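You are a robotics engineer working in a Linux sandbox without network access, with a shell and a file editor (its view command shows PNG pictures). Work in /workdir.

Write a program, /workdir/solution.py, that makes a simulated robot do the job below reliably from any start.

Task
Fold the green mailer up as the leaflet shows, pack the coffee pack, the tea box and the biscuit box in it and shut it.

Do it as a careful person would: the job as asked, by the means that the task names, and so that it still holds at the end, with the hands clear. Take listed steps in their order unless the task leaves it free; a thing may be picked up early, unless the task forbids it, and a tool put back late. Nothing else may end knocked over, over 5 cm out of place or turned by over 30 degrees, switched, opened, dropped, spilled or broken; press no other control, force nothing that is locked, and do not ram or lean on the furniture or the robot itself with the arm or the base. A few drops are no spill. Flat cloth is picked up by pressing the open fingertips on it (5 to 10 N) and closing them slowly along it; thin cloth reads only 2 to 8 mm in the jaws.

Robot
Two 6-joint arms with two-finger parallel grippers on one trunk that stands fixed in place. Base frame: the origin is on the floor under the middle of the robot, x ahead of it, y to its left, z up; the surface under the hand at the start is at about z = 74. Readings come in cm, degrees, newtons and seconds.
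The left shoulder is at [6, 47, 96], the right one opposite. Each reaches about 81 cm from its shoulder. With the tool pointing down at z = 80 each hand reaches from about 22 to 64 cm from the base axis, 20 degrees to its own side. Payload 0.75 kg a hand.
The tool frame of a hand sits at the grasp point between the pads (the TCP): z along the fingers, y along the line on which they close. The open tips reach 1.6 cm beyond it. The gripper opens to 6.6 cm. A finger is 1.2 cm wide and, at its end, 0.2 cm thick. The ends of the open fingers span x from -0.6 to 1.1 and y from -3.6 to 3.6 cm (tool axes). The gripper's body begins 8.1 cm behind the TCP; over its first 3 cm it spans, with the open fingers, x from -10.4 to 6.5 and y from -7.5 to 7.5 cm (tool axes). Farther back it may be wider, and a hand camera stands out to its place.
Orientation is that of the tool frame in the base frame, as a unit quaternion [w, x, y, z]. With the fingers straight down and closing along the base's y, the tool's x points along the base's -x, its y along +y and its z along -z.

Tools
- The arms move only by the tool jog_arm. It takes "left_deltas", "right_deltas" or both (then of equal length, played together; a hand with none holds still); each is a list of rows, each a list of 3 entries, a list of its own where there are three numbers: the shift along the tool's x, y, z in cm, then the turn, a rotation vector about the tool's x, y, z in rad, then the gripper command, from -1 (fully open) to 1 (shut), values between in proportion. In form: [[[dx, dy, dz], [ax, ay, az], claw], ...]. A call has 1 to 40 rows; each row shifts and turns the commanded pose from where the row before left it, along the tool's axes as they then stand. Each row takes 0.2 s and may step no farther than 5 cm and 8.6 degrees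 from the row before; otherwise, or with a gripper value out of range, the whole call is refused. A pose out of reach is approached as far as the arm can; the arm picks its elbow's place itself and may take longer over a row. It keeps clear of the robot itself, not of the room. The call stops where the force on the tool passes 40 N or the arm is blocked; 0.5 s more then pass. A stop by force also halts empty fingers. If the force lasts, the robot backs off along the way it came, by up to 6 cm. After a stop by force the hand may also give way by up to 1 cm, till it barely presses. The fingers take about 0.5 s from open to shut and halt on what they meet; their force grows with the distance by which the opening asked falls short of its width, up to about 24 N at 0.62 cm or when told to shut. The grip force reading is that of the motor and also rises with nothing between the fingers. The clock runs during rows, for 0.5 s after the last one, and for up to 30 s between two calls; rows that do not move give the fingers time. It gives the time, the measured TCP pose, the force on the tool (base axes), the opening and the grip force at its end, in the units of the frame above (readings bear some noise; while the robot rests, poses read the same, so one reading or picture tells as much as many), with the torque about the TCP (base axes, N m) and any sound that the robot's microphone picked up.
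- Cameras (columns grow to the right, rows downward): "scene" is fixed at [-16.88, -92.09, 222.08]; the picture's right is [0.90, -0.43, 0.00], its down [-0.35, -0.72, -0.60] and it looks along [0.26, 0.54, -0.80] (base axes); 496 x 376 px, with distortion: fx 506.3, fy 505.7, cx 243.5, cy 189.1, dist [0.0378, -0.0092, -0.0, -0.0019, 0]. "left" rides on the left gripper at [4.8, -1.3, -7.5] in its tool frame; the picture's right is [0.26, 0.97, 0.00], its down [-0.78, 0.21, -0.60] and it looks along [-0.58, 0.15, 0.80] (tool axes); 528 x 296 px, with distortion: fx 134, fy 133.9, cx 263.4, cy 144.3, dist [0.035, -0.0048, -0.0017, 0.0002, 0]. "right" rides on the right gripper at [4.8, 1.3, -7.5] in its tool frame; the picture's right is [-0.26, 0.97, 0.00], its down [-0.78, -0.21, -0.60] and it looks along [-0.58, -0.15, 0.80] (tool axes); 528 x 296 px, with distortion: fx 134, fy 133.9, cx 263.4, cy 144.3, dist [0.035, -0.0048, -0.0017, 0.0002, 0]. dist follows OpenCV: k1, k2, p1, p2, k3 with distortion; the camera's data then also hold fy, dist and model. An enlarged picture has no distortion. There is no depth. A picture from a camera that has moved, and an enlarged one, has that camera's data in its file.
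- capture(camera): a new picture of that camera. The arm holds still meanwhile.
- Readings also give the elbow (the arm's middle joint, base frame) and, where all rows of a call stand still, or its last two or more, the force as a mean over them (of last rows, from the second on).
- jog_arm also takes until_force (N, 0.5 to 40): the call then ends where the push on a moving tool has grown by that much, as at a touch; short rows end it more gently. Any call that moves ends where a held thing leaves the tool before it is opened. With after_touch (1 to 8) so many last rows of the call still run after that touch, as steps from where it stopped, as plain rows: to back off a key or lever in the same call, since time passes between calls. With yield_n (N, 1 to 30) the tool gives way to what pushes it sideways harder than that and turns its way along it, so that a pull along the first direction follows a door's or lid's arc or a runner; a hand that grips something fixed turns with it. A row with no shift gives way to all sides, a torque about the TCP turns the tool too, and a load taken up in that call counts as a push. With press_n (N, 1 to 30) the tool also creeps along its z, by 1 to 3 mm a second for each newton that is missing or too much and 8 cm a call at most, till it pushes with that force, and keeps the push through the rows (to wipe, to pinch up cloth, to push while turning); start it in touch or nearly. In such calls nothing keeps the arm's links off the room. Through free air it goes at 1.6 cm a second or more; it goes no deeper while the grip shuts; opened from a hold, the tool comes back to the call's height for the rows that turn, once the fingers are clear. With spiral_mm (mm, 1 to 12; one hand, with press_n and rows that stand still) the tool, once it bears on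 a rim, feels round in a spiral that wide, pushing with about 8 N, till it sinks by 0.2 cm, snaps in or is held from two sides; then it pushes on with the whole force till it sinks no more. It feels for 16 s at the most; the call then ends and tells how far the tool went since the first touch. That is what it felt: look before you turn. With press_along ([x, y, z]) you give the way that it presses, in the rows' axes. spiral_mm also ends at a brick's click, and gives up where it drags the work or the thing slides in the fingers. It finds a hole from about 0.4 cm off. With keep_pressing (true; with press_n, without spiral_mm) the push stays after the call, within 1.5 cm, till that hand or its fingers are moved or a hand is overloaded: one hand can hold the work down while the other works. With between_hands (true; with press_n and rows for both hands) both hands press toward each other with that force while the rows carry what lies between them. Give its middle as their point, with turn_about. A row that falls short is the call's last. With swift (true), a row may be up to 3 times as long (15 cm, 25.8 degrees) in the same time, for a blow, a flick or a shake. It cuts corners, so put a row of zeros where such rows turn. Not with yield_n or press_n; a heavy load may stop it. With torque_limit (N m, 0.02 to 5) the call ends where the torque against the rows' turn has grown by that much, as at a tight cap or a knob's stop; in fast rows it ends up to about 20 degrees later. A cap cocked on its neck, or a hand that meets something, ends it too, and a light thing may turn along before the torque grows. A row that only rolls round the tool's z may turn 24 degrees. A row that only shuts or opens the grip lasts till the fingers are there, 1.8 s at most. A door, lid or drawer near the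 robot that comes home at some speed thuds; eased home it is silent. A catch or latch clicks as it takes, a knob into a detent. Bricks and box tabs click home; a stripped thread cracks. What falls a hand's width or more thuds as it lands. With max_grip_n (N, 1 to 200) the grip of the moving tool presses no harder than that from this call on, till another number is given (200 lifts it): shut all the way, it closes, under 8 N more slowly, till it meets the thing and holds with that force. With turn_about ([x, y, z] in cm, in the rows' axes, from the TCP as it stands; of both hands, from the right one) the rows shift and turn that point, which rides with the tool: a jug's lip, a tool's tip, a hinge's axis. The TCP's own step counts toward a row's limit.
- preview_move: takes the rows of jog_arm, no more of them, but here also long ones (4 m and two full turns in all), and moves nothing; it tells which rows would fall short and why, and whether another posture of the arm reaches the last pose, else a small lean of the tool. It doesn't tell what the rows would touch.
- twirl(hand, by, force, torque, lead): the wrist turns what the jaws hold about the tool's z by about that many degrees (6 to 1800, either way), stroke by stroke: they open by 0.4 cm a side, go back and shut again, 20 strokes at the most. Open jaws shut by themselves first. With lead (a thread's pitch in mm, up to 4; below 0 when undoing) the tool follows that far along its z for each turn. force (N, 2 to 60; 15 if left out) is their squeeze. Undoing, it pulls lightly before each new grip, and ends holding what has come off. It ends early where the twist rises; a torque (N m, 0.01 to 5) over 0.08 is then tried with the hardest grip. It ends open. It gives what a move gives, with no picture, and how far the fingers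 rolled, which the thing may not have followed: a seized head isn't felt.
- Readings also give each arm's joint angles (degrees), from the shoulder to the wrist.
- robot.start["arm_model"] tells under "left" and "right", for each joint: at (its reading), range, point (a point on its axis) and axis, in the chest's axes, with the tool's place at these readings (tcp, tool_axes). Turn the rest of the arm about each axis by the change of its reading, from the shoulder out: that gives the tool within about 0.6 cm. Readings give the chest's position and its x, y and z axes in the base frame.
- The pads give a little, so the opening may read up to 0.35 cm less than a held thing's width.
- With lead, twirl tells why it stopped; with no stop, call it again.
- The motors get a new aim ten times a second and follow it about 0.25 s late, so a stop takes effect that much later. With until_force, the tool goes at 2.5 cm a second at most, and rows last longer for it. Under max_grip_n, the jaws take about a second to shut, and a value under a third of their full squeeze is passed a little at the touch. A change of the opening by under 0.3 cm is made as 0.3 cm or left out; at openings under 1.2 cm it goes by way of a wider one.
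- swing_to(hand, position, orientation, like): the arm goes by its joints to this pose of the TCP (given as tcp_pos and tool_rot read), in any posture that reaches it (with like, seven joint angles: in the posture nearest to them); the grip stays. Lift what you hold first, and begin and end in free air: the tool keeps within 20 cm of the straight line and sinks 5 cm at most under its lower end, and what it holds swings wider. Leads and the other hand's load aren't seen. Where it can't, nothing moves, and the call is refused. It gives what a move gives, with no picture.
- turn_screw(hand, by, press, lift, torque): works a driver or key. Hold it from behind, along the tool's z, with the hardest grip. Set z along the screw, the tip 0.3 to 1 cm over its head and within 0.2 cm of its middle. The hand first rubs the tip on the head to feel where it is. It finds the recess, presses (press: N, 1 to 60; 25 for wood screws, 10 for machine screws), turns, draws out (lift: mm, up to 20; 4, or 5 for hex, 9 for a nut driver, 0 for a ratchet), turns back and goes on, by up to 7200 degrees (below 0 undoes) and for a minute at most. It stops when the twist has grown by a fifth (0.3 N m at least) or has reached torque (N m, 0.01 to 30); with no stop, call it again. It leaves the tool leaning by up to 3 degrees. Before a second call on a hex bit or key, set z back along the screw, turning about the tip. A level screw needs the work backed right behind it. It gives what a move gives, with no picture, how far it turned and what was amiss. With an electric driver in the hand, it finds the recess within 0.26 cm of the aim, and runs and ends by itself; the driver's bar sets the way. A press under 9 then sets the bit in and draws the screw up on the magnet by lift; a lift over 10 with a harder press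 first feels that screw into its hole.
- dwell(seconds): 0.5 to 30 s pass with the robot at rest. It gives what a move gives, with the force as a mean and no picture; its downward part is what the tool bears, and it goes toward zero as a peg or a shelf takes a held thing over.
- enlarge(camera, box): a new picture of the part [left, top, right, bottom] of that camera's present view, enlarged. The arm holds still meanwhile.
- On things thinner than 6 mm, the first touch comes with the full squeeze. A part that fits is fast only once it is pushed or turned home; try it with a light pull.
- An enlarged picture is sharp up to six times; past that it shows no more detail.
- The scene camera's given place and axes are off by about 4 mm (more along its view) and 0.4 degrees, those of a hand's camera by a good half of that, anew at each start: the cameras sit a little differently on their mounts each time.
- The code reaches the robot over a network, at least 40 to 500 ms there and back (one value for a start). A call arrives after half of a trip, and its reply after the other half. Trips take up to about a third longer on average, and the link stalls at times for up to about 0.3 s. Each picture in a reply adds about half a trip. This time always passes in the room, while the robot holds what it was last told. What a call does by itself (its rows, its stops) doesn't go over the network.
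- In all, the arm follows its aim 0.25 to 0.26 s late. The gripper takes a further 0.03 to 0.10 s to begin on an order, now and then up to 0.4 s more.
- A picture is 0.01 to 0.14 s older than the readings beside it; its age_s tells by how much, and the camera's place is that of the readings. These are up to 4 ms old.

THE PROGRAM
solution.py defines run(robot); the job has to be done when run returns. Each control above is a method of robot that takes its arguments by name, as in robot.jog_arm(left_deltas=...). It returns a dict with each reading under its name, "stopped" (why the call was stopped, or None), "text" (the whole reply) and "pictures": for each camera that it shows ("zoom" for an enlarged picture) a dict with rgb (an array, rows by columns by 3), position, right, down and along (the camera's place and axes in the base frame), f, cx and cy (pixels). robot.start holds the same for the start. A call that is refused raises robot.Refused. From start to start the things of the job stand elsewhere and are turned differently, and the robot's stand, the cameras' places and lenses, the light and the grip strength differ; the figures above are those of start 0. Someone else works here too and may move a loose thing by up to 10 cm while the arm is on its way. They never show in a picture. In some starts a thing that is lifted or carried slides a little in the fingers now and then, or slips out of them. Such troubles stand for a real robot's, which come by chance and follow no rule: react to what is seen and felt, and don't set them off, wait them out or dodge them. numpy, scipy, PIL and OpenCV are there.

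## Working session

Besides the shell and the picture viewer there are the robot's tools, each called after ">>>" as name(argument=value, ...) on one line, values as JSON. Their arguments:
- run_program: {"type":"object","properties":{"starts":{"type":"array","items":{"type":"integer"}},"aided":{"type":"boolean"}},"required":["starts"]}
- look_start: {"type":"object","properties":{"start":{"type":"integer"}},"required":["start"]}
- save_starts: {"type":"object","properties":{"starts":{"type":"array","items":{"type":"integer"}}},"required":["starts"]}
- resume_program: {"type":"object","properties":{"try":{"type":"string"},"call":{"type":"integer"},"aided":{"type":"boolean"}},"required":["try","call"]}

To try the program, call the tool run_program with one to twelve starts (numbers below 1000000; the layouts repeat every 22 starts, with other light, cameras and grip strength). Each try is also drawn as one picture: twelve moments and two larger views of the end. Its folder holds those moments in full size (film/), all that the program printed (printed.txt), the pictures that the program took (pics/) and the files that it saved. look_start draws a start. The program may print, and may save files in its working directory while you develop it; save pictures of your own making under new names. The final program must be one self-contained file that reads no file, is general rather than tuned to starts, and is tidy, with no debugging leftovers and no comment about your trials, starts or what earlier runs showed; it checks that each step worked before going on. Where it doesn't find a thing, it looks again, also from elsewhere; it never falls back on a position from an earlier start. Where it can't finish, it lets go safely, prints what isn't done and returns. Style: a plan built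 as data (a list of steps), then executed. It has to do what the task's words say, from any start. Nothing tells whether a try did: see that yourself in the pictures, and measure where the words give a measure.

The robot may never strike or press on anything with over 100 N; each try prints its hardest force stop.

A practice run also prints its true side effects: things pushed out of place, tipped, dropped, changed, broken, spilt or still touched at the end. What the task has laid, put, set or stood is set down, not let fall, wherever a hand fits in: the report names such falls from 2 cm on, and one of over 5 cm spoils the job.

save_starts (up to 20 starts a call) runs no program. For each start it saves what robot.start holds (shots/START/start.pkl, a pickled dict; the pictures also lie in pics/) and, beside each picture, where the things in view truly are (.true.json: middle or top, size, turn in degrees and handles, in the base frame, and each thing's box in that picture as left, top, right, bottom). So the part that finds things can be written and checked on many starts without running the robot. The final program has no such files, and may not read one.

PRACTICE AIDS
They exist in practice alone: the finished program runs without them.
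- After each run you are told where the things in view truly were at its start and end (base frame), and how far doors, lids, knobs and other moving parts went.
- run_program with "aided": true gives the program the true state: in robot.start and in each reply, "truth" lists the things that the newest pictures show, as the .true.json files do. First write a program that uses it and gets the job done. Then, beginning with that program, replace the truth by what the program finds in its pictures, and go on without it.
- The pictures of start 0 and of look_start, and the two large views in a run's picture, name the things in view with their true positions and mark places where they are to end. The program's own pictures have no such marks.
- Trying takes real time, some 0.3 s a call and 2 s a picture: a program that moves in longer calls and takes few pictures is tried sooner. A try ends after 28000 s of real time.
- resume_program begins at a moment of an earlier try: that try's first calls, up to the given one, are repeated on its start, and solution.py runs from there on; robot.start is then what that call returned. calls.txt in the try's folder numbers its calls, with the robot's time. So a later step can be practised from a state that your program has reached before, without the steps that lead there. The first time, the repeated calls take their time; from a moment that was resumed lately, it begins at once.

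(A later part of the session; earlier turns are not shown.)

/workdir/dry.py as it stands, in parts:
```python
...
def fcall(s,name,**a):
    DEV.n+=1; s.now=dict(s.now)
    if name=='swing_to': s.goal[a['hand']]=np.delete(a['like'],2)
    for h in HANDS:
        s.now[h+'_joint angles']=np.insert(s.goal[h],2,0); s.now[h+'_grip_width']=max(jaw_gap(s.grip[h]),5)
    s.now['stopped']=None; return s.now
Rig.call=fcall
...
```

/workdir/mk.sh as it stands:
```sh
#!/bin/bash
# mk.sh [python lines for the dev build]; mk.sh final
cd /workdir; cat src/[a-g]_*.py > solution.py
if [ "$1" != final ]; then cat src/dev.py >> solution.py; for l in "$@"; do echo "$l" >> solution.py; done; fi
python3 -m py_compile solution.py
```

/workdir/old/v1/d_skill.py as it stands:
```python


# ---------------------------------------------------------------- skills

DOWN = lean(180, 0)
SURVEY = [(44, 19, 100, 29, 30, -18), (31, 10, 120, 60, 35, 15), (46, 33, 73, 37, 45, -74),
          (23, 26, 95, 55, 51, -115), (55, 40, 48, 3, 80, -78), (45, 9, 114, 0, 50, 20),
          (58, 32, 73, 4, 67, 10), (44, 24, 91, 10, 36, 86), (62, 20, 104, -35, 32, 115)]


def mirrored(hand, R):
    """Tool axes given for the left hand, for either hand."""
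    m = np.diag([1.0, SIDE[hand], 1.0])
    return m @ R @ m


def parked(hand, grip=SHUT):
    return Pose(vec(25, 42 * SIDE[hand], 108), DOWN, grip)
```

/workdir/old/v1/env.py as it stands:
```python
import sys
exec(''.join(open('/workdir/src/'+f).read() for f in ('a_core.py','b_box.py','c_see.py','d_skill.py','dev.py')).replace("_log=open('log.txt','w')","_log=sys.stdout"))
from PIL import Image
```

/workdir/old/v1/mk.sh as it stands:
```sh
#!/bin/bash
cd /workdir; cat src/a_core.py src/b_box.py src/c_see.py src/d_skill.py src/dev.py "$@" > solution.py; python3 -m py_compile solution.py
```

```bash
cd /workdir && cat src/b_box.py src/d_skill.py
```

```text
# ---------------------------------------------------------------- the mailer

CARD = 0.3
Panel = namedtuple('Panel', 'parent pivot axis outline')


def blank_panels():
    """The panels of the flat blank, each with the crease on which it hangs."""
    def both(half):
        return np.array(half + [(u, -v) for u, v in half[::-1]])

    notch = [(-12.45 + 1.07 * cos(a), 1.07 * sin(a)) for a in (15, 45, 70, 90)]
    corner = [(27.75 + 2.3 * sin(a), 6.45 + 2.3 * cos(a)) for a in (0, 22, 45, 68, 90)]
    ear = np.array([(6.45, 10.02), (6.47, 15.33), (6.87, 15.7), (10.65, 15.7), (11.95, 13.2), (12.13, 10.02)])
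    wing = np.array([(12.65, 9.25), (12.82, 10.08), (13.25, 10.92), (14.02, 11.92), (14.8, 12.58),
                     (16.12, 13.58), (17.7, 14.55), (21.87, 14.55), (23.72, 9.25)])
    outer = np.array([(-6.28, 10.3), (-6.28, 16.65), (6.28, 16.65), (6.28, 10.3)])
    top = np.array([(-5.85, 16.65), (-5.83, 17.32), (5.83, 17.32), (5.85, 16.65)])
    inner = np.array([(-5.83, 17.32), (-5.58, 23.42), (5.58, 23.42), (5.83, 17.32)])
    panels = {
        'floor': Panel(None, None, None, both([(-6.15, 10.3), (6.15, 10.3)])),
        'front wall': Panel('floor', (-6.15, 0), Y, both(notch + [(-12.45, 10.02), (-6.15, 10.02)])),
        'back wall': Panel('floor', (6.15, 0), -Y, both([(6.15, 10.02), (12.45, 10.02)])),
        'lid': Panel('back wall', (12.45, 0), -Y, both([(12.45, 9.25), (24.42, 9.25)])),
        'flap': Panel('lid', (24.42, 0), -Y, both([(24.42, 8.75)] + corner)),
    }
    for side, s in SIDE.items():
        panels[side + ' front ear'] = Panel('front wall', (0, s * 10.0), s * X, ear * (-1, s))
        panels[side + ' back ear'] = Panel('back wall', (0, s * 10.0), s * X, ear * (1, s))
        panels[side + ' wing'] = Panel('lid', (0, s * 9.18), s * X, wing * (1, s))
        panels[side + ' outer wall'] = Panel('floor', (0, s * 10.32), s * X, outer * (1, s))
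        panels[side + ' wall top'] = Panel(side + ' outer wall', (0, s * 16.62), s * X, top * (1, s))
        panels[side + ' inner wall'] = Panel(side + ' wall top', (0, s * 17.32), s * X, inner * (1, s))
    return panels


PANELS = blank_panels()
FOLDS = [name for name in PANELS if name != 'floor' and 'top' not in name]  # a wall's top bends as its inner wall does
HULLS = {name: ConvexHull(panel.outline).equations for name, panel in PANELS.items()}


class Thing:
    """Something that lies at a place: x, y and the turn of its u axis."""

    def __init__(self, place, height=TABLE):
        self.place = np.array(place, float)
        self.origin, self.R = vec(place[0], place[1], height), turn(Z, place[2])

    def point(self, *uvw):
        return self.origin + self.R @ vec(*uvw)

    def local(self, p):
        return (p - self.origin) @ self.R

    def pose(self, uvw, R, grip=SHUT, finger=0, push=(0, 0, 0)):
        """The tool pose that puts a fingertip at a point; point, axes and push in the thing's frame.

        finger is 1 or -1 for the finger on that side of the tool's y, 0 for the middle."""
        R = self.R @ R
        return Pose(self.point(*uvw) - R @ fingertip(grip, finger), R, grip, self.R @ vec(*push))

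    def on_the_way(self, place, count):
        """The thing at so many even steps of its way to a place."""
        return [self.at(p) for p in np.linspace(self.place, place, count + 1)[1:]]


class Mailer(Thing):
    """Where the mailer lies and how far each of its creases is folded."""

    name, base = 'mailer', 0.0

    def __init__(self, place, folds=None):
        super().__init__(place)
        self.folds = {**dict.fromkeys(FOLDS, 0.0), **(folds or {})}
        self.frames = {'floor': (self.R, self.origin)}
        for name, panel in list(PANELS.items())[1:]:
            R = turn(panel.axis, self.folds[name.replace('wall top', 'inner wall')])
            pivot = vec(*panel.pivot, CARD / 2)
            R0, t0 = self.frames[panel.parent]
            self.frames[name] = R0 @ R, t0 + R0 @ (pivot - R @ pivot)

    def at(self, place):
        return Mailer(place, self.folds)

    def but(self, folds):
        return Mailer(self.place, {**self.folds, **folds})

    def spot(self, panel, u, v, inward=0.0):
        """Where a point of the flat blank has got to, in the box frame."""
        R, t = self.frames[panel]
        return self.local(t + R @ vec(u, v, CARD / 2 + inward))

    def axes(self, panel):
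        """How a panel has turned, in the box frame."""
        return self.R.T @ self.frames[panel][0]

    def faces(self):
        return [t + PANELS[name].outline @ R[:, :2].T + R[:, 2] * CARD / 2 for name, (R, t) in self.frames.items()]

    def distance(self, points):
        """How far each point is from the nearest panel."""
        nearest = np.inf
        for name, (R, t) in self.frames.items():
            p, hull = (points - t) @ R, HULLS[name]
            beside = np.maximum((p[:, :2] @ hull[:, :2].T + hull[:, 2]).max(1), 0)
            nearest = np.minimum(nearest, np.hypot(beside, p[:, 2] - CARD / 2))
        return nearest


SIZES = {'tea box': (8.5, 5.0, 3.0), 'biscuit box': (9.0, 4.8, 2.6), 'coffee pack': (8.8, 5.2, 3.2)}


class Good(Thing):
    """One of the goods, with its length along u; base is the height of its bottom over the table."""

    def __init__(self, name, place, base=0.0, size=None):
        super().__init__(place, TABLE + base)
        self.name, self.base, self.size = name, base, vec(*(SIZES[name] if size is None else size))

    def at(self, place, base=None):
        return Good(self.name, place, self.base if base is None else base, self.size)

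    def corners(self):
        return self.origin + (np.array(list(product((-0.5, 0.5), (-0.5, 0.5), (0, 1)))) * self.size) @ self.R.T

    def faces(self):
        return [self.corners()]

    def distance(self, points):
        beyond = np.abs(self.local(points) - Z * self.size / 2) - self.size / 2
        return np.linalg.norm(np.maximum(beyond, 0), axis=1)


# ---------------------------------------------------------------- room to move

def hand_points(grip):
    """Points on the hull of a hand, in its tool frame."""
    half = jaw_gap(grip) / 2
    finger = [(0.2, 0.1, 1.6), *product((-1.3, 1.2), (0, 1.3), [-1]), *product((-2.3, 1.6), (0, 2.6), [-3.5]),
              *product((-2.9, 2.6), (0, 2.6), [-6])]
    return np.array([(x, s * (half + y), z) for x, y, z in finger for s in (1, -1)]
                    + list(product((-1.8, 1.8), np.linspace(-7.5, 7.5, 7), (-8.1, -10.3)))
                    + list(product((4, 6.5), (-2.5, 0, 2.5), (-7.3, -9.7)))
                    + list(product((-11.4, -8.5, -5.5), (-2.2, 2.2), (-8.4, -12)))
                    + list(product((-2.6, 2.6), (-2.6, 2.6), (-13, -16, -19, -22))))


def arm_points(arm, q, grip):
    """Points on the hull of a hand and its forearm, in the base frame."""
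    p, R = arm.true_pose(q)
    elbow, wrist = arm.links(q + arm.errors[:6])[:2]
    forearm = np.linspace(wrist, elbow, 8)[:, None] + 3.2 * np.vstack([np.eye(3), -np.eye(3)])
    return np.vstack([p + hand_points(grip) @ R.T, forearm.reshape(-1, 3)])


def room_distance(points):
    """How far each point is from the table, the robot's base plate, the leaflet and the side wall."""
    x, y, z = points.T
    plate = np.hypot(np.maximum(x - 17.2, 0), np.maximum(z - 84.2, 0)) + np.minimum(np.maximum(x - 17.2, z - 84.2), 0)
    leaflet = 0.83 * (62 + 0.68 * (z - TABLE) - x)
    return np.minimum.reduce([z - TABLE, plate, leaflet, 60 - y])


# ---------------------------------------------------------------- looking and getting about

# Joint angles from which a hand's camera sees the middle of the table in many different ways.
SURVEY = [(44, 19, 100, 29, 30, -18), (31, 10, 120, 60, 35, 15), (46, 33, 73, 37, 45, -74),
          (23, 26, 95, 55, 51, -115), (55, 40, 48, 3, 80, -78), (45, 9, 114, 0, 50, 20),
          (58, 32, 73, 4, 67, 10), (44, 24, 91, 10, 36, 86), (62, 20, 104, -35, 32, 115)]
# From where a hand looks at the mailer, first and when in doubt: v and w of its fingertips, and its lean.
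VANTAGES = [[(19, 21, 18), (29, 15, 52)], [(27, 29, 30)]]
LOOKOUTS = [(25, 42, 108), (44, 36, 104), (33, 20, 108)]


def lookout(hand, number=0):
    """A pose high over the hand's own side of the table; the first is where it waits."""
    return Pose(vec(*LOOKOUTS[number]) * (1, SIDE[hand], 1), DOWN, SHUT)


class Cell:
    """The robot, with what it has seen of the things on the table."""

    def __init__(self, robot):
        self.rig = Rig(robot)
        self.box = self.seen = None  # the mailer as it should be by now, and as it was last seen
        self.locked = set()  # folds that can no longer move
        self.tabs_in = set()  # the sides whose tabs have been heard to click home
        self.goods = {}
        self.holder = None  # the hand that has hold of the front wall
        self.load = {}  # for a hand that carries one of the goods, that good's name and corners in the tool frame
        self.scene, self.scene_errors = View(robot.start['pictures']['scene']), np.zeros(6)

    def note(self, folds):
        self.box = self.box.but(folds)

    def clearance(self, hand, q, grip):
        """How much room an arm would have at these joint angles."""
        rig, other = self.rig, OTHER[hand]
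        points, carried = arm_points(rig.arms[hand], q, grip), None
        if hand in self.load:
            (p, R), (carried, corners) = rig.arms[hand].true_pose(q), self.load[hand]
            points = np.vstack([points, p + corners @ R.T])
        things = [self.box] * bool(self.box) + [g for g in self.goods.values() if g.name != carried and not g.base]
        return min(room_distance(points).min(), *(thing.distance(points).min() for thing in things),
                   cdist(points, arm_points(rig.arms[other], rig.joints(other), rig.grip[other])).min() - 2)

    def route(self, hand, end, grip):
        """The plainest way by joint angles that keeps clear of everything, or else the one with most room."""
        arm, start = self.rig.arms[hand], self.rig.goal[hand]

        def raised(q, by):
            p, R = arm.true_pose(q)
            higher = arm.joints_for(p + by * Z, R, q)
            return q if higher is None else higher

        def room(route):
            legs = [np.linspace(a, b, int(np.abs(b - a).max() / 4) + 2)[1:] for a, b in zip([start] + route, route)]
            return min(self.clearance(hand, q, grip) for q in np.vstack(legs))

        enough = min(3.3, self.clearance(hand, start, grip), self.clearance(hand, end, grip)) - 0.3
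        tried = []
        for via in ([], [self.rig.solve(hand, lookout(hand))]):
            for first, last in ((0, 0), (3, 3), (7, 0), (0, 7), (7, 7), (15, 15)):
                route = [raised(start, first)] * (first > 0) + via + [raised(end, last)] * (last > 0) + [end]
                tried.append((room(route), route))
                if tried[-1][0] >= enough:
                    return route
        return max(tried, key=lambda found: found[0])[1]

    def travel(self, hand, pose, bend=0):
        """Takes a hand through free air to a pose."""
        rig = self.rig
        end = rig.solve(hand, pose, bend=bend)
        if np.abs(end - rig.goal[hand]).max() > 0.1 or pose.grip != rig.grip[hand]:
            rig.steer({hand: self.route(hand, end, pose.grip)}, {hand: pose.grip}, carrying=hand in self.load)
        if hand in rig.astray or np.abs(rig.joints(hand) - end).max() > 6:
            rig.swing(hand, end)

    def park(self, *hands):
        for hand in hands:
            self.travel(hand, lookout(hand))

    def picture(self, hand):
        picture = self.rig.call('capture', camera=hand)['pictures'][hand]
        return View(picture, self.rig.arms[hand], self.rig.joints(hand))

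    def overview(self):
        return View(self.rig.call('capture', camera='scene')['pictures']['scene']).correct(self.scene_errors)

    def close_up(self):
        """The scene camera's enlarged picture of the mailer."""
        pixels, size = self.scene.project(np.vstack(self.box.faces())), self.scene.rgb.shape[1::-1]
        corners = np.clip([pixels.min(0) - 22, pixels.max(0) + 22], 0, size)
        reply = self.rig.call('enlarge', camera='scene', box=np.int32(corners).ravel().tolist())
        return View(reply['pictures']['zoom']).correct(self.scene_errors)

    def survey(self):
        """Finds the blank and the goods, and learns the errors of the arms and cameras from the blank."""
        rig, views, self.box = self.rig, [], None
        for hand in HANDS:
            rig.arms[hand].errors = np.zeros(17)
            rig.swing(hand, rig.solve(hand, lookout(hand)))
        rig.move({hand: lookout(hand) for hand in HANDS}, rest=3)
        for hand in HANDS:
            for q in [*SURVEY, rig.goal[hand]]:
                rig.steer({hand: [vec(*q)]}, {hand: SHUT})
                rig.learn(hand)
                views.append(self.picture(hand))
        scene = self.overview()
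        blank = search([scene] + views[::5], Mailer((0, 0, 0)),
                       np.arange(16, 52, 2), np.arange(-20, 25, 2), np.arange(-180, 180, 5))
        blank = calibrate(rig.arms, views, blank)
        if np.sort([likeness([view], blank) for view in views])[3] < 0.85:
            raise Trouble('the pictures of the blank do not agree')
        self.box = blank
        self.scene_errors = calibrate_scene(self.close_up(), blank)
        for name in SIZES:
            self.find(name, [scene.correct(self.scene_errors)] + views[4::5])
        self.seen = blank

    def vantage(self, hand, v, w, leaning):
        u = 9 if self.box.folds['back wall'] < 45 else 0
        return self.box.pose((u, v * SIDE[hand], w), mirrored(hand, lean(90, leaning, -90)))

    def look(self, perhaps=None):
        """Finds where the mailer lies and how it is folded, with more pictures if it is not as expected.

        Its folds may lie anywhere between the expected ones and those given, or else those last seen."""
        hands, views = [hand for hand in HANDS if hand != self.holder], []
        other = self.seen.but(perhaps or {})
        for stands, enough in zip(VANTAGES, (0.92, 0.8)):
            for hand, stand in product(hands, stands):
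                self.travel(hand, self.vantage(hand, *stand))
                views.append(self.picture(hand))
            views.append(self.close_up())
            box = fit_mailer(views, self.box, other, self.locked)
            if likeness(views, box) < 0.92:
                near = [at + np.arange(-8, 9) * step for at, step in zip(self.box.place, (1.6, 1.6, 5))]
                moved = search(views, self.box, *near)
                moved = fit_mailer(views, moved, other.at(moved.place), self.locked)
                box = max(box, moved, key=lambda guess: likeness(views, guess))
            if likeness(views, box) > enough:
                self.box = self.seen = box
                return
        raise Trouble('the mailer is not to be seen clearly')

    def approach(self, hand, pose, bend=0):
        """Travels to a pose at the mailer and checks that it still lies there."""
        self.travel(hand, pose, bend)
        if 0 < likeness([self.picture(hand)], self.box) < 0.7:
            raise Trouble('the mailer has moved')

    def in_box(self, place):
        return bool(self.locked) and (np.abs(self.box.local(vec(*place[:2], TABLE)))[:2] < (6, 9.5)).all()

    def recognise(self, name, views, near=None):
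        """Searches pictures for one of the goods; None if it is not in them. From close by, one on its side is told too."""
        length, width, height = SIZES[name]
        area = (np.arange(18, 66, 2), np.arange(-58, 59, 2)) if near is None else near[:2, None] + np.arange(-12, 13)
        places = [search(views, Good(name, (0, 0, 0)), *area, np.arange(0, 180, 20)).place]
        sizes, good, least = [(length, width, height)], None, 0.5
        if near is not None:
            places, sizes, least = [near] + places, sizes + [(length, height, width)], 0.65
        for size, place in product(sizes, places):
            guess = fit_good(views, Good(name, place, CARD * self.in_box(place), size))
            if likeness(views, guess) > least:
                good, least = guess, likeness(views, guess) + 0.04
        return good

    def find(self, name, views=()):
        """Searches the whole table for one of the goods, from one lookout after another."""
        good = views and self.recognise(name, views)
        for number in range(len(LOOKOUTS)):
            if not good:
                for hand in HANDS:
                    self.travel(hand, lookout(hand, number))
                good = self.recognise(name, [*map(self.picture, HANDS), self.overview()])
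        if not good:
            raise Trouble(f'the {name} is nowhere to be seen')
        self.goods[name] = good

    def inspect(self, hand, name, over):
        """Looks at one of the goods from a pose over it, or on the table from beside that, where it does not glare.

        Tells whether it was seen there; if not, it is searched for."""
        rig, good, views = self.rig, self.goods[name], []
        stands = [shifted(over, over.R @ by) for by in ([0 * X] if good.base else [9 * Y, -9 * Y, 9 * X])]
        for stand in stands:
            if len(views) < 2 and rig.arms[hand].has_play(stand):
                if good.base or self.clearance(hand, rig.solve(hand, stand), stand.grip) > 2:
                    self.travel(hand, stand)
                    views.append(self.picture(hand))
        seen = views and self.recognise(name, views, good.place)
        if seen:
            self.goods[name] = seen
        else:
            self.find(name)
        return bool(seen)


# ---------------------------------------------------------------- holding and moving the mailer

class Handler(Cell):
    """Holds the mailer down, or by its front wall, and shifts it over the table."""

    def lies_at(self, place, within):
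        return (np.abs(self.box.place - place) < within).all()

    def press_down(self, hand, spot, axes, force, grip=SHUT, check=False):
        def at(w, down=0):
            return self.box.pose((*spot, w), axes, grip, push=(0, 0, -down))

        (self.approach if check else self.travel)(hand, at(8))
        self.rig.move({hand: [at(1.5), at(0.35), at(0.35, force)]}, step=2, rest=1)

    def lift_off(self, hand, by=10):
        pose = self.rig.target(hand)
        self.rig.move({hand: [pose, shifted(pose, by * Z)]})

    def slide(self, places, way_in, axes, down=0):
        """Sets a fingertip of each hand against the mailer and pushes it through places.

        way_in lists the left fingertip's points in the box frame; axes gives a hand's tool axes in that frame."""
        def at(box, hand, point, force=0):
            return box.pose(vec(*point) * (1, SIDE[hand], 1), axes(box, hand), push=(0, 0, -force))

        rig, boxes = self.rig, [self.box]
        for hand in HANDS:
            self.approach(hand, at(self.box, hand, way_in[0]))
        for place in places:
            boxes += boxes[-1].on_the_way(place, 4)
        rig.move({h: [at(self.box, h, point) for point in way_in[1:]] for h in HANDS}, step=1.5, rest=1)
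        rig.move({h: [at(box, h, way_in[-1], down) for box in boxes] for h in HANDS}, step=1, turn_step=3, rest=1)
        self.box = boxes[-1]
        rig.move({h: [at(self.box, h, point) for point in way_in[::-1]] for h in HANDS}, step=2)

    def lay_blank(self, place):
        """Steers the flat blank by the notches between its back ears and its wings."""
        def axes(box, hand):
            x, y, _ = self.rig.arms[hand].shoulder - box.point(13, 12 * SIDE[hand], 0)
            return box.R.T @ lean(np.degrees(np.arctan2(y, x)), np.interp(np.hypot(x, y), [46, 72], [0, 45]))

        nearer = np.r_[min(self.box.place[0], place[0]), self.box.place[1:]]
        self.slide([nearer, place], [(13.4, 13.9, 8), (13.4, 13.9, 0.8), (13.3, 13.5, 0.05), (12.95, 11.8, 0.05)],
                   axes, down=2)

    def push_blank(self, place):
        """Pushes the blank outward by the corners between its front ears and its side walls."""
        self.slide([place], [(-8.2, 18, 8), (-8.2, 18, 0.8), (-8, 17.6, 0.05), (-6.9, 16.3, 0.05)],
                   lambda box, hand: turn(Y, 12) @ mirrored(hand, lean(90, 25, -90)), down=2)

    def draw_near(self, place):
        """Draws the box toward the robot by its back wall."""
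        start = np.r_[self.box.point(-1.5, 0, 0)[:2], self.box.place[2]]
        self.slide([start, place], [(10, 17, 11), (9.8, 13.5, 2.8), (9.8, 8.5, 2.8), (9.1, 8.5, 2.8)],
                   lambda box, hand: mirrored(hand, lean(97, 50, 15)))

    def clamp_pose(self, hand, gap=0, angle=90, down=0, box=None):
        height = 4.3 if any(good.base for good in self.goods.values()) else 3.6
        point = vec(-6.15 - height * cos(angle), 4 * SIDE[hand], CARD / 2 + height * sin(angle))
        axes = turn(Y, angle - 90) @ mirrored(hand, lean(90, 30, 180))
        return (box or self.box).pose(point, axes, grip_for(gap), push=(0, 0, -down))

    def clamp(self, hand, place=None):
        """Has a hand hold the front wall upright, and carries the mailer by it to a place."""
        rig, fresh = self.rig, self.holder != hand
        if fresh:
            self.unclamp()
            self.park(OTHER[hand])
            angle = (self.box.folds['front wall'] + 90) / 2
            self.approach(hand, backed(self.clamp_pose(hand, 3.5, angle), 9))
            rig.move({hand: self.clamp_pose(hand, 3.5, angle)}, step=1.5, rest=1)
            self.holder = hand
            rig.move({hand: [self.clamp_pose(hand, 2, (angle + 90) / 2), self.clamp_pose(hand, 1), self.clamp_pose(hand)]},
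                     step=0.5, rest=4, max_grip_n=200)
            self.note({'front wall': 90})
        if place is not None and not self.lies_at(place, (1.5, 1.5, 4)):
            self.park(OTHER[hand])
            boxes, fresh = self.box.on_the_way(place, 4), True
            rig.move({hand: [self.clamp_pose(hand, box=box) for box in boxes]}, step=1.5, turn_step=3, rest=1)
            self.box = boxes[-1]
        if fresh:
            rig.move({hand: self.clamp_pose(hand, down=6)})
            self.look()
            if np.linalg.norm(self.clamp_pose(hand).p - rig.pose(hand).p) > 2:
                self.unclamp()
                raise Trouble('the front wall is not in the jaws')

    def tip_back(self, angle):
        """Tips the clamped tray about the foot of its back wall, which lifts its flat sides off the table."""
        pose, foot, R = self.clamp_pose(self.holder), self.box.point(6.15, 0, 0), turn(self.box.R @ Y, angle)
        self.rig.move({self.holder: Pose(foot + R @ (pose.p - foot), R @ pose.R, pose.grip)}, step=1, turn_step=4, rest=1)
        if not angle:
            self.rig.move({self.holder: self.clamp_pose(self.holder, down=6)})

    def unclamp(self):
        hand, self.holder = self.holder, None
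        if hand:
            angle = 90 if self.locked else 84
            self.rig.move({hand: self.rig.target(hand)})
            self.rig.move({hand: self.rig.target(hand)._replace(grip=grip_for(3.5))}, rest=3)
            self.rig.move({hand: [self.clamp_pose(hand, 3.5, angle), backed(self.clamp_pose(hand, 3.5, angle), 9)]}, step=2)
            self.park(hand)

    def carry_to(self, place):
        self.clamp(self.holder or 'left', place)
        self.unclamp()
```

```bash
cd /workdir && cat src/e_fold.py
```

```text
# ---------------------------------------------------------------- folding the tray

# For an ear's fold: how the wrist leans toward u and v, and the tool's roll, for the left hand.
EAR_WRISTS = {
    'front': np.array([(-20, -3, 12, 105), (60, -5, 17, 105), (100, -8, 16, 90), (130, -4, 14, 90), (160, -2, 14, 90)]),
    'back': np.array([(-60, -17, 55, -35), (-20, -16, 54, -30), (30, -16, 53, -18), (100, -15, 53, 0),
                      (130, -19, 51, 13), (160, -28, 48, 25)]),
}


def span(first, last, step):
    """Even steps from first to last, without the first."""
    return np.linspace(first, last, int(abs(last - first) / step) + 2)[1:]


class Folder(Handler):
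    """Folds the blank into a tray. Card springs back, so each crease is bent well past its angle."""

    def lift_wing(self):
        """Turns the right wing up a little by pressing a fingertip against its edge, so that a finger gets under the lid."""
        def at(angle, radius=5.47, inward=0.0, upward=0.0):
            along, across = Z * sin(angle) - Y * cos(angle), Z * cos(angle) + Y * sin(angle)
            point = vec(19.8, -9.18, CARD / 2) + along * radius - across * 0.1
            return self.box.pose(point, lean(-90, 22, 90), OPEN, -1, upward * across - inward * along)

        rig, force, outside = self.rig, 12, 6.4
        self.press_down('left', (19.8, 5), lean(90, 20), 20, check=True)
        self.travel('right', shifted(at(0, outside), 6 * Z))
        rig.move({'right': [shifted(at(0, outside), Z), at(0, outside), at(0, outside, upward=-2)]}, step=1.5, rest=1)
        rig.move({'right': at(0, upward=-2)}, step=0.3)
        rig.move({'right': at(0, inward=force, upward=-2)}, rest=2)
        rig.move({'right': [at(0, inward=force, upward=up) for up in (-1.5, -1, -0.5, 0, 0.5)]})
        for first, last in ((0, 7), (7, 15), (15, 45)):
            angles = np.linspace(first, last, 8)[1:]
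            rig.move({'right': [at(a, inward=force, upward=min(1 + a / 4, force / 4)) for a in angles]}, rest=2)
        rig.move({'right': [at(45), at(45, 7), shifted(at(0, 7.5), 6 * Z)]}, step=1.5)
        self.lift_off('left')

    def fork(self, angle, v=-10, crease=6.15):
        """The open right hand with one finger under the lid, which is turned up about a crease."""
        point = vec(crease, 0, CARD / 2) + turn(-Y, angle) @ vec(19.35 - crease, v, 0.1)
        return self.box.pose(point, lean(-90, 58, np.interp(angle, [15, 90], [90, 0])), OPEN, -1)

    def get_under_lid(self):
        """Slides a finger in under the right wing; gives the angle at which it meets the lid."""
        u, _, w = self.box.spot('lid', 19.35, 0)
        start = np.clip(np.degrees(np.arctan2(w, u - 6.15)) - 10, 0, 80)
        self.travel('right', shifted(self.fork(start, -17), 5 * Z))
        self.rig.move({'right': [shifted(self.fork(start, -16), Z), self.fork(start, -16)]}, rest=1)
        self.rig.move({'right': self.fork(start)}, step=1, rest=1)
        return start

    def bend_front_wall(self):
        """Holds the front wall down and lifts the rest of the blank, so that this wall stays ajar."""
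        rig = self.rig
        self.press_down('left', (-7.6, 3), turn(Y, 12) @ lean(90, 25), 22, check=True)
        self.get_under_lid()
        rig.move({'right': [self.fork(angle, crease=-6.15) for angle in span(0, 42, 6)]}, step=2, rest=1)
        rig.wait(5)
        rig.move({'right': [self.fork(angle, crease=-6.15) for angle in span(42, 0, 6)]}, step=2, rest=1)
        rig.move({'right': [self.fork(0, -17), shifted(self.fork(0, -18), 5 * Z)]}, step=1.5)
        self.lift_off('left')

    def raise_back_wall(self):
        """Swings the lid over with the open right hand, then presses the back wall's crease with the left."""
        rig, box, fork, hinge = self.rig, self.box, self.fork, vec(6.15, 0, CARD / 2)

        def thumb(angle, force=0, v=3):
            point = hinge + turn(-Y, angle) @ vec(5.2, v, -np.interp(angle, [92, 120], [1, 0.2]))
            return box.pose(point, tilt(30, 30, 20), push=(0, 0, -force))

        def swing(first, last):
            rig.move({'right': [fork(angle) for angle in span(first, last, 8)]}, rest=1)
            self.note({'back wall': last, 'lid': 0})

        self.press_down('left', (-2.5, 6), lean(90, 30), 20, check=True)
        swing(self.get_under_lid(), 92)
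        rig.wait(6)
        swing(92, 45)
        self.lift_off('left')
        self.press_down('left', (3, 19.5), lean(90, 40), 20)
        swing(45, 134)
        self.lift_off('left', 12)
        self.travel('left', shifted(thumb(134), 8 * Z))
        rig.move({'left': [shifted(thumb(134), Z), thumb(134), thumb(138, 8)]}, step=1.5, rest=1)
        rig.move({'right': [fork(134, -19), shifted(fork(134, -22), 4 * Z)]})
        self.press_down('right', (3, -19.5), lean(-90, 40), 20)
        rig.move({'left': [thumb(145, 20), thumb(150, 30)]}, step=0.5, rest=1)
        rig.wait(18)
        rig.move({'left': [*map(thumb, (150, 135, 120, 105, 92, 85)), shifted(thumb(85, v=14), 6 * Z)]}, step=1)
        self.lift_off('right')

    def raise_front_wall(self):
        def at(angle, radius=5.0):
            v, behind = np.interp(angle, [50, 110], [7.5, 2.8]), np.interp(angle, [0, 10, 90, 100], [-0.1, 0.1, 0.1, 0.2])
            point = vec(-6.15, v, CARD / 2) + turn(Y, angle) @ vec(-radius, 0, -behind)
            return self.box.pose(point, lean(180, 22, -90), np.interp(angle, [10, 40], [OPEN, 0]), 1)

        rig = self.rig
        self.press_down('left', (2.4, 13.5), lean(90, 45), 26, -0.3, check=True)
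        self.travel('right', shifted(at(0, 7.5), 6 * Z))
        rig.move({'right': at(0, 7.5)}, step=1.5)
        rig.move({'right': [at(0, 6), at(10, 5.7), at(25, 5.4), at(40, 5.2), *map(at, span(40, 140, 12))]}, step=0.7, rest=1)
        rig.wait(10)
        rig.move({'right': [*map(at, (120, 100, 72)), shifted(at(72), 8 * Z)]})
        self.lift_off('left')

    def fold_ear(self, hand, end, top, place):
        """Sweeps an ear round into the tray with a fingertip."""
        self.clamp(OTHER[hand], place)
        rig, box, side, way = self.rig, self.box, SIDE[hand], 1 if end == 'back' else -1
        wall = box.folds[end + ' wall']
        up, inward = vec(way * cos(wall), 0, sin(wall)), vec(-way * sin(wall), 0, cos(wall))

        def at(angle):
            height, radius, gap = 3.2, 4.6, 0.8
            if end == 'back':
                height = np.interp(angle, [0, 50], [2, height])
                radius = np.interp(angle, [-70, -30, 20], [7, 5, radius])
                gap = np.interp(angle, [-70, -30], [0, gap])
            along, across = side * Y * cos(angle) + inward * sin(angle), inward * cos(angle) - side * Y * sin(angle)
            point = vec(way * 6.15, side * 10, CARD / 2) + up * height + along * radius - across * gap
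            keys = EAR_WRISTS[end]
            return box.pose(point, mirrored(hand, tilt(*(np.interp(angle, keys[:, 0], k) for k in keys.T[1:]))))

        start = min(box.folds[f'{hand} {end} ear'] - 25, 20)
        self.travel(hand, shifted(backed(at(start), 4), 4 * Z))
        rig.move({hand: [backed(at(start), 4), at(start), *map(at, span(start, top, 10))]}, step=1.5, rest=1)
        rig.wait(10)
        rig.move({hand: [*map(at, span(top, 80, 10)), shifted(at(80), 7 * Z)]}, step=1.5)

    def curl_side(self, hand, place):
        """Gets a finger under a side and leads it over the ears, so that its creases keep a curl."""
        self.clamp(OTHER[hand], place)
        rig, side = self.rig, SIDE[hand]

        def at(v, w, u=-2, leaning=22, grip=0):
            axes = mirrored(hand, turn(Y, -10) @ lean(90, leaning, -90))
            return self.box.pose((u, side * v, w), axes, grip, side)

        def scoop(v, w):
            return at(v, w, -2.5, 40, OPEN)

        self.travel(hand, scoop(24.8, 7))
        rig.move({hand: scoop(24.8, 0.4)}, step=1.5)
        self.tip_back(16)
        rig.move({hand: scoop(21.8, 0.4)}, step=0.7, rest=1)
        self.tip_back(0)
        over = [(8.5, 10), (6.2, 8.8), (5.2, 6.4), (5.5, 5)]
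        way = [(21, 2, -1.5, 33, -0.7), (19.5, 4.4, -1, 25, -0.3), (16, 7, -1), (12, 9.3, -1.5), *over]
        rig.move({hand: [at(*p) for p in way]}, step=1.2, rest=1)
        rig.wait(6)
        rig.move({hand: [at(*p) for p in over[::-1] + [(12, 11), (15, 14)]]}, step=1.5)

    def right_back_wall(self, hand):
        """Pushes the back wall upright by the lid; where it leans, its ears stand in the way of the side."""
        def at(angle, v=9.3):
            point = self.box.but({'back wall': angle}).spot('lid', 20, v * SIDE[hand], -0.3)
            return self.box.pose(point, mirrored(hand, lean(100, 52)))

        self.travel(hand, at(66, 20))
        self.rig.move({hand: [at(66), at(88)]}, step=1.5, rest=3)
        self.rig.move({hand: [at(72), at(68, 20)]})
        self.note({'back wall': 90})

    def roll_side(self, hand, place):
        """Takes the curled side between the jaws, closes it round the ears and presses its tabs into the floor."""
        self.clamp(OTHER[hand], place)
        if not self.locked:
            self.right_back_wall(hand)
        rig, side = self.rig, SIDE[hand]

        def jaws(outer_v, outer_w, inner_v, inner_w, down=0):
            across = vec(outer_v - inner_v, inner_w - outer_w)
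            axes = mirrored(hand, turn(Y, -20) @ lean(90, np.degrees(np.arctan2(across[1], across[0])), -90))
            grip = grip_for(np.linalg.norm(across) - 0.2)
            return self.box.pose((-2.4, side * outer_v, outer_w), axes, grip, side, (0, 0, -down))

        def thumb(w, force=0):
            return self.box.pose((-2, side * 9.7, w), mirrored(hand, turn(Y, -15) @ lean(90, 0, 180)), push=(0, 0, -force))

        self.travel(hand, jaws(18, 12, 15.5, 17.5))
        rig.move({hand: [jaws(18, 4.5, 15.5, 10), jaws(16, 3.5, 13.5, 9), jaws(10.7, 3.5, 8.2, 8.8)]}, step=2)
        closing = [(3.5, 8.4, 7.2, 2), (3.5, 8.45, 6, 6), (3.4, 8.4, 4.9, 6), (2.8, 8.1, 3.4, 4), (1.9, 7.8, 1.7)]
        rig.move({hand: [jaws(10.7, *rest) for rest in closing]}, step=0.5, turn_step=3, rest=1, max_grip_n=200)
        shut, clicks = jaws(10.1, 2, 9.9, 2), rig.clicks
        for _ in range(3):
            rig.move({hand: [jaws(10.7, 2, 8.7, 2), shut]}, step=0.3, rest=4)
            rig.move({hand: shut}, rest=2, max_grip_n=10)
            rig.move({hand: shut._replace(push=-26 * Z)}, rest=4)
            rig.move({hand: shut})
            rig.move({hand: shut._replace(grip=grip_for(2))}, rest=3, max_grip_n=200)
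            if rig.clicks > clicks:
                break
        rig.move({hand: [jaws(11.6, 2, 8.4, 2), backed(jaws(11.6, 2, 8.4, 2), 7.5)]})
        if rig.clicks > clicks or hand in self.tabs_in:
            self.note({hand + panel: 90 for panel in (' outer wall', ' inner wall')})
            self.travel(hand, thumb(11))
            rig.move({hand: thumb(8)}, rest=1)
            for force in (10, 25):
                rig.move({hand: thumb(6.7, force)}, step=0.5, rest=3)
            rig.move({hand: [thumb(6.7), thumb(12)]})
            self.tabs_in.add(hand)
        else:
            raise Trouble('the tabs did not click home')

    def on_lid(self, angle, along, v, inward):
        return self.box.but({'lid': angle}).spot('lid', 12.45 + along, v, inward)

    def lean_lid_back(self):
        """Bends the lid back, out of the way of the hands."""
        def at(angle):
            return self.box.pose(self.on_lid(angle, 11, 5, 0.3), tilt(-45, 20, -90))

        self.clamp('right')
        start = self.box.folds['lid'] + 15
        self.travel('left', backed(at(start), 6))
        self.rig.move({'left': [at(start), *map(at, span(start, -60, 15))]}, step=2, rest=1)
        self.rig.wait(8)
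        self.rig.move({'left': [at(-30), at(0), at(15)]}, step=2)
```

```bash
cd /workdir && cat src/f_pack.py
```

```text
# ---------------------------------------------------------------- the goods

PACKING_AXES = tilt(-10, 0, 180)
PACKED_U = 0.6  # leaves room for the flap behind the front wall
PACKED_EDGE = 8.5  # leaves room for the wings along the side walls


def own_hand(thing):
    return 'left' if thing.place[1] > 0 else 'right'


class Packer(Folder):
    """Picks the goods up and sets them down."""

    def grasp_for(self, name, depth, orientations):
        """The hand, and the tool axes in the good's frame, that take it most squarely with room to spare."""
        good = self.goods[name]
        hand, choices = own_hand(good), []
        arm = self.rig.arms[hand]
        for axes, way in product(orientations, (good, good.at(good.place + (0, 0, 180)))):
            pose = way.pose((0, 0, good.size[2] - depth), axes, OPEN)
            if arm.has_play(pose) and arm.has_play(shifted(pose, 8 * Z)):
                q = self.rig.solve(hand, pose)
                body = arm_points(arm, q, OPEN)
                room = room_distance(body[body[:, 2] > TABLE + 4]).min()
                choices.append((min(room, 1.5) - np.abs(axes[:2, 2]) @ (0.5, 2.5) - abs(q[5] + 20) / 2000, way, axes))
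        if not choices:
            raise Trouble(f'the {name} is out of reach')
        _, self.goods[name], axes = max(choices, key=lambda choice: choice[0])
        return hand, axes

    def pick(self, name, depth, orientations):
        """Takes one of the goods by its long sides; gives the hand and a function for the pose that sets it at a place."""
        def at(place, base, grip=SHUT):
            return good.at(place, base).pose((0, 0, good.size[2] - depth), axes, grip)

        rig = self.rig
        for _ in range(4):
            (hand, axes), good = self.grasp_for(name, depth, orientations), self.goods[name]
            self.park(OTHER[hand])
            if self.inspect(hand, name, at(good.place, good.base + 9, OPEN)):
                (hand, axes), good = self.grasp_for(name, depth, orientations), self.goods[name]
                self.travel(hand, at(good.place, good.base + (8 if good.base else 5), OPEN))
                self.goods[name] = self.recognise(name, [self.picture(hand)], good.place) or good
                if np.linalg.norm(self.goods[name].origin - good.origin) < 2:
                    break
        else:
            raise Trouble(f'the {name} keeps moving')
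        self.goods[name] = good
        rig.move({hand: at(good.place, good.base, OPEN)}, step=1, rest=1)
        if rig.pose(hand).p[2] - rig.target(hand).p[2] > 0.5 * depth:
            self.lift_off(hand)
            raise Trouble(f'a finger has come down on the {name}')
        grasp = at(good.place, good.base)
        rig.move({hand: grasp}, rest=6, max_grip_n=20)
        if abs(rig.gap(hand) - good.size[1]) > 0.7:
            raise Trouble(f'the {name} is not in the jaws')
        self.load[hand] = name, (good.corners() - grasp.p) @ grasp.R
        rig.move({hand: at(good.place, 8.3 if good.base else 1.5)}, step=1.5, carrying=True)
        return hand, at

    def set_down(self, hand, at, place, base, play):
        """Lowers the good that a hand carries, opens by play and rises."""
        rig, good = self.rig, self.goods[self.load[hand][0]]
        if rig.gap(hand) < good.size[1] - 0.7:
            raise Trouble(f'the {good.name} has slipped out')
        rig.move({hand: at(place, base + 1.3)}, step=1.2, rest=1, carrying=True)
        rig.trim(hand, carrying=True)
        rig.move({hand: at(place, base - 0.1)}, step=0.7, rest=1, carrying=True)
        grip = grip_for(good.size[1] + play)
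        rig.move({hand: at(place, base - 0.1, grip)}, rest=3, max_grip_n=200)
        del self.load[hand]
        self.goods[good.name] = good.at(place, base)
        rig.move({hand: [at(place, base + 3, grip), at(place, base + 11, grip)]}, step=1.5, rest=1)
        self.inspect(hand, good.name, at(place, base + 11, OPEN))

    def is_aside(self, name):
        corners = self.goods[name].corners()
        return np.abs(corners[:, 1]).min() > 34.5 and corners[:, 0].min() > 23

    def free_spots(self, good, hand):
        """Places at a hand's side of the table, the nearest one that the other goods leave free first."""
        others = [other for other in self.goods.values() if other.name != good.name]

        def cost(place):
            corners = good.at(place).corners()
            room = min(other.distance(np.linspace(corners, corners[::-1], 5).reshape(-1, 3)).min() for other in others)
            turned = abs((place[2] - good.place[2] + 180) % 360 - 180)
            return np.hypot(*(place - good.place)[:2]) + 20 * max(4 - room, 0) + turned / 100

        return sorted(np.array(list(product(range(30, 54, 2), (39, 43, 48), (0, 180)))) * (1, SIDE[hand], 1), key=cost)

    def set_aside(self, name):
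        """Moves one of the goods out of the room that the folding takes."""
        hand, at = self.pick(name, 1.9, [tilt(*by) for by in product((0, 15, -15), (0, 10, -10, 18, -18))])
        place = next(p for p in self.free_spots(self.goods[name], hand) if self.rig.arms[hand].has_play(at(p, 0)))
        self.travel(hand, at(place, 1.5))
        self.set_down(hand, at, place, 0, 1.4)

    def packed_corners(self, name):
        return self.box.local(self.goods[name].corners())

    def is_packed(self, name):
        return bool(self.goods[name].base) and (np.abs(self.packed_corners(name))[:, :2] < (6.2, 9.7)).all()

    def pack(self, name, depth, v=None):
        """Sets one of the goods into the box, at v or else between the others."""
        def in_base(across):
            return np.r_[self.box.point(PACKED_U, across, 0)[:2], self.box.place[2]]

        if v is None:
            edges = [self.packed_corners(other)[:, 1] for other in self.goods if other != name]
            v = np.mean([edge[np.abs(edge).argmin()] for edge in edges])
        hand, at = self.pick(name, depth, [PACKING_AXES])
        if not self.goods[name].base:
            beside = in_base(19 * SIDE[hand])
            self.travel(hand, at(beside, 1.5))
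            self.rig.move({hand: at(beside, 8.3)}, carrying=True)
        self.rig.move({hand: at(in_base(v), 8.3)}, rest=1, carrying=True)
        self.set_down(hand, at, in_base(v), CARD, 0.35)
        if all(good.base for good in self.goods.values()):
            self.check_packed(hand)

    def outer_edge(self, name):
        return np.abs(self.packed_corners(name)[:, 1]).max()

    def shove(self, name):
        """Pushes a packed good up to its side wall, with the hand from across the box."""
        u, v, _ = self.box.local(self.goods[name].origin)
        side, half = np.sign(v), self.goods[name].size[1] / 2
        hand, end = 'right' if side > 0 else 'left', PACKED_EDGE - half

        def at(middle, w):
            return self.box.pose((u, side * (middle - half - 0.6), w), mirrored(hand, tilt(-6, 10, 90)), grip_for(3.5))

        self.park(OTHER[hand])
        self.approach(hand, at(abs(v) - 1.2, 13))
        self.rig.move({hand: at(abs(v) - 1.2, 1.4)}, step=2)
        self.rig.move({hand: at(end, 1.4)}, step=0.5, rest=1)
        self.rig.move({hand: [at(end - 1, 1.4), at(end - 1, 13)]}, rest=1)
        self.inspect(hand, name, at(end - 1, 13)._replace(grip=OPEN))

    def check_packed(self, hand):
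        """Looks where all the goods lie in the box."""
        self.park(OTHER[hand])
        self.travel(hand, self.box.pose((PACKED_U, 0, 13), PACKING_AXES, OPEN))
        views = [self.picture(hand)]
        for name, good in self.goods.items():
            self.goods[name] = self.recognise(name, views, good.place) or good

    def draw_in(self, name):
        """Draws a packed good away from its side wall, with a fingertip on its top."""
        u, v, _ = self.box.local(self.goods[name].origin)
        hand, end = 'left' if v > 0 else 'right', v - np.sign(v) * (self.outer_edge(name) - PACKED_EDGE + 0.3)

        def at(v, over=0, down=0):
            return self.box.pose((u, v, CARD + self.goods[name].size[2] + over), PACKING_AXES, push=(0, 0, -down))

        self.park(OTHER[hand])
        self.approach(hand, at(v, 9))
        self.rig.move({hand: [at(v, 1), at(v), at(v, down=5)]}, step=1.5, rest=1)
        self.rig.move({hand: at(end, down=5)}, step=0.3, rest=1)
        self.rig.move({hand: [at(end), at(end, 9)]}, step=1.5)
        self.look()
        self.check_packed(hand)


# ---------------------------------------------------------------- shutting the box

class Job(Packer):
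    """Shuts the packed box, and gets the hands free when something has gone wrong."""

    def crease_flap(self):
        """Slides the open jaws over the flap from its side and bends it."""
        self.clamp('right')
        rig, lid, start = self.rig, self.box.folds['lid'], self.box.folds['flap']

        def at(angle, gap=0.7, v=7):
            box = self.box.but({'lid': lid + angle / 15, 'flap': angle})
            return box.pose(box.spot('flap', 27.42, v), box.axes('flap') @ lean(90, 90, -90), grip_for(gap))

        self.travel('left', at(start, 6.6, 19))
        rig.move({'left': at(start, 6.6)}, step=2, rest=1)
        for gap in (1.3, 0.7):
            rig.move({'left': at(start, gap)}, rest=3)
        rig.move({'left': [*map(at, span(start, 120, 17))]}, rest=1)
        rig.wait(3)
        rig.move({'left': [*map(at, span(120, 55, 17))]})
        rig.move({'left': at(55, 3.3)}, rest=2)
        rig.move({'left': at(55, 3.3, 20)})
        self.unclamp()

    def fold_wings(self, place):
        """Holds the lid by both wings, creases it, and lowers it with the wings folded in.

        On the way the box is slid out to a place where the wrists have room behind the wings."""
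        rig, folds = self.rig, self.box.folds

        def at(hand, lid, wing, gap=0, down=0, box=None):
            box, panel = (box or self.box).but({'lid': lid, hand + ' wing': wing}), hand + ' wing'
            axes = box.axes(panel) @ mirrored(hand, lean(49, 90, -90))
            return box.pose(box.spot(panel, 19.95, 12.38 * SIDE[hand]), axes, grip_for(gap), push=(0, 0, -down))

        def found(hand, gap):
            return at(hand, folds['lid'], folds[hand + ' wing'], gap)

        def both(way, down, **pace):
            rig.move({h: [at(h, lid, wing, down=down) for lid, wing in way] for h in HANDS}, rest=1, **pace)

        for hand in HANDS:
            self.approach(hand, backed(found(hand, 6.6), 7), bend=-1)
        for gap in (6.6, 1.3):
            rig.move({h: found(h, gap) for h in HANDS}, step=2, rest=3)
        rig.move({h: found(h, 0) for h in HANDS}, rest=4, max_grip_n=12)
        start = min(folds['lid'], 8)
        both([(start, np.mean([folds[h + ' wing'] for h in HANDS]) / 2), (start, -5), (0, -5)], 2)
        boxes = self.box.on_the_way(place, 5)
        rig.move({h: [at(h, lid, -5, down=4, box=box) for lid, box in zip((14, 28, 42, 56, 70), boxes)] for h in HANDS},
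                 step=2, rest=1)
        self.box = boxes[-1]
        rig.wait(10)
        both([(50, 0), (30, 0), (8, 0)], 2)
        both([(8, wing) for wing in span(0, 92, 16)], 1, turn_step=2.5)
        both([(lid, 92) for lid in span(8, 39, 8)], 2)
        rig.wait(4)
        both([(39, 90)], 0)
        rig.move({h: at(h, 39, 90, 2.2) for h in HANDS}, rest=6, max_grip_n=200)
        out = {h: backed(at(h, 39, 90, 2.2), 5.3) for h in HANDS}
        rig.move(out, step=1, rest=1)
        rig.move({h: [shifted(out[h], vec(0, 6 * SIDE[h], 0)), shifted(out[h], vec(2, 12 * SIDE[h], 8))] for h in HANDS}, step=2)

    def tuck_flap(self):
        """Leads the flap in behind the front wall, while the right hand backs the box."""
        rig, box = self.rig, self.box
        lid, flap = box.folds['lid'], box.folds['flap']

        def finger(lid, flap, gap=0.25):
            point = box.but({'lid': lid, 'flap': flap}).spot('flap', 27.72, -2, -gap)
            axes = turn(Y, -np.interp(lid, [55, 62, 71], [16, 22, 28])) @ lean(90, 14)
            return box.pose(point, axes, grip_for(4.5), -1)

        def backstop(u, w=4.2):
            return box.pose((u, -1.5, w), turn(Y, 20) @ lean(-90, 20, 90), grip_for(5))

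        self.approach('right', backstop(10, 16))
        self.travel('left', finger(lid, flap, 7))
        rig.move({'right': [backstop(8.5), backstop(7)]}, step=1.5)
        way = [(lid, flap), (lid + 2, max(flap, 75)), (max(lid + 5, 52), 100), (max(lid + 7, 56), 114)]
        rig.move({'left': [finger(*angles) for angles in way]}, step=1, rest=1)
        rig.move({'left': [finger(61, 117), finger(66, 116), finger(71, 112)]}, step=0.7, rest=1)
        rig.move({'left': [finger(71, 108, 1), backed(finger(71, 108, 1), 8)]})
        rig.move({'right': [backstop(8.5), backstop(10, 16)]})

    def press_lid(self):
        def at(angle, gap=0.25, force=0):
            return self.box.pose(self.on_lid(angle, 10, 0, -gap), tilt(-10, 12, 180), push=(0, 0, -force))

        start = self.box.folds['lid']
        self.park('right')
        self.approach('left', at(start - 2, 4))
        self.rig.move({'left': [at(start), *map(at, span(start, 90, 7)), at(90, force=7)]}, step=0.7, rest=2)
        self.rig.wait(15)
        self.rig.move({'left': [at(90), at(90, 8)]}, step=1)

    def let_go(self):
        """Frees each hand that is at work; a good that is still held is first put back on the table."""
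        rig = self.rig
        for hand, (name, _) in list(self.load.items()):
            try:
                if rig.gap(hand) > 2:
                    self.put_back(hand, self.goods[name])
            finally:
                del self.load[hand]
        for hand in HANDS:
            if hand != self.holder and self.clearance(hand, rig.joints(hand), rig.grip[hand]) < 3:
                pose = rig.pose(hand)._replace(grip=min(rig.grip[hand], grip_for(rig.gap(hand) + 1.5)))
                rig.move({hand: pose}, rest=3, max_grip_n=200)
                rig.move({hand: [backed(pose, 5), shifted(backed(pose, 8), 3 * Z)]}, step=1.5)

    def put_back(self, hand, good):
        pose, corners = self.rig.pose(hand), self.load[hand][1]
        under = pose.p[2] - (pose.p + corners @ pose.R.T)[:, 2].min()
        x, y, _ = self.free_spots(good, hand)[0]
        self.rig.move({hand: pose._replace(p=vec(*pose.p[:2], TABLE + under + 8.5))}, carrying=True)
        self.travel(hand, pose._replace(p=vec(x, y, TABLE + under + 4)))
        self.rig.move({hand: pose._replace(p=vec(x, y, TABLE + under))}, step=1.2, rest=1, carrying=True)
        self.goods[good.name] = good.at((x, y, 0), 0)
```

```bash
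cd /workdir && sed -i "s/    s.now\['stopped'\]=None; return s.now/    s.now['stopped']=None; s.clicks+=1; return s.now/" dry.py && time python3 dry.py 5 2>&1 | tail -50
```

```text
start 5
set the tea box aside            12 clamp 0.0 jump 6.0 q5 42.8 lim 26.0 room 3.1 other 59.7
set the biscuit box aside        12 clamp 0.0 jump 7.8 q5 22.5 lim 26.0 room 3.2 other 66.3
set the coffee pack aside        11 clamp 0.0 jump 6.5 q5 27.5 lim 26.0 room 3.3 other 61.2
lay the blank straight           9 clamp 0.0 jump 9.3 q5 33.6 lim 21.2 room 3.1 other 6.6
lift the right wing              16 clamp 0.0 jump 9.3 q5 48.8 lim 4.7 room 3.0 other 4.2
bend the front wall              14 clamp 0.0 jump 9.3 q5 32.3 lim 16.5 room 0.6 other 13.3
raise the back wall              26 clamp 0.0 jump 11.3 q5 19.6 lim 9.9 room 1.7 other 10.4
push the blank outward           9 clamp 0.0 jump 10.0 q5 28.4 lim 30.8 room 0.9 other 27.2
   route #119 left 3 1.9 1.4 2.8 [32. 18. 85. 17. 68. 27.]
raise the front wall             12 clamp 0.0 jump 10.0 q5 41.5 lim 9.8 room 3.0 other 2.8
fold the right back ear in       14 clamp 0.0 jump 9.0 q5 23.1 lim 9.8 room 1.9 other 11.8
fold the right front ear in      6 clamp 0.0 jump 7.8 q5 35.8 lim 30.1 room 3.3 other 5.5
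fold the left back ear in        17 clamp 0.0 jump 8.2 q5 17.0 lim 7.3 room 1.9 other 11.8
fold the left front ear in       6 clamp 0.0 jump 8.0 q5 38.1 lim 25.5 room 3.3 other 5.5
curl the left side               11 clamp 0.0 jump 10.8 q5 21.1 lim 28.5 room 3.0 other 4.3
roll and lock the left side      19 clamp 1.0 jump 11.0 q5 18.5 lim 15.3 room 3.0 other 4.3
lean the lid back                6 clamp 0.0 jump 7.4 q5 16.9 lim 19.5 room 10.0 other 8.2
curl the right side              22 clamp 0.0 jump 10.4 q5 21.1 lim 26.0 room 3.0 other 4.3
roll and lock the right side     16 clamp 0.0 jump 11.6 q5 17.1 lim 27.2 room 3.0 other 4.3
set the tray straight            13 clamp 0.0 jump 9.1 q5 23.5 lim 26.0 room 3.8 other 23.1
pack the tea box                 14 clamp 0.0 jump 8.1 q5 41.5 lim 17.9 room 3.3 other 36.7
push the tea box to its wall     6 clamp 0.0 jump 7.5 q5 50.0 lim 11.5 room 3.1 other 34.6
pack the biscuit box             13 clamp 0.0 jump 9.3 q5 37.4 lim 17.8 room 3.1 other 33.3
push the biscuit box to its wall 6 clamp 0.0 jump 7.5 q5 50.3 lim 11.1 room 3.1 other 34.5
pack the coffee pack             14 clamp 0.0 jump 11.0 q5 42.1 lim 12.6 room 3.1 other 33.1
crease the flap                  24 clamp 0.0 jump 9.1 q5 28.7 lim 14.8 room 4.4 other 15.2
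fold the wings in                21 clamp 0.0 jump 12.7 q5 5.7 lim 11.6 room 3.4 other 2.4
draw the box near                9 clamp 0.0 jump 10.5 q5 36.3 lim 1.1 room 0.3 other 17.0
tuck the flap in                 11 clamp 0.0 jump 10.5 q5 37.4 lim 10.4 room 3.4 other 4.1
press the lid shut               9 clamp 0.0 jump 10.5 q5 47.7 lim 26.0 room 4.9 other 31.1
[] 380
real	0m37.270s
user	0m37.371s
sys	0m0.102s
```

```bash
cd /workdir && ./mk.sh "DEV.watch=['tuck','press'];DEV.split=1"
```

```text
(no output)
```

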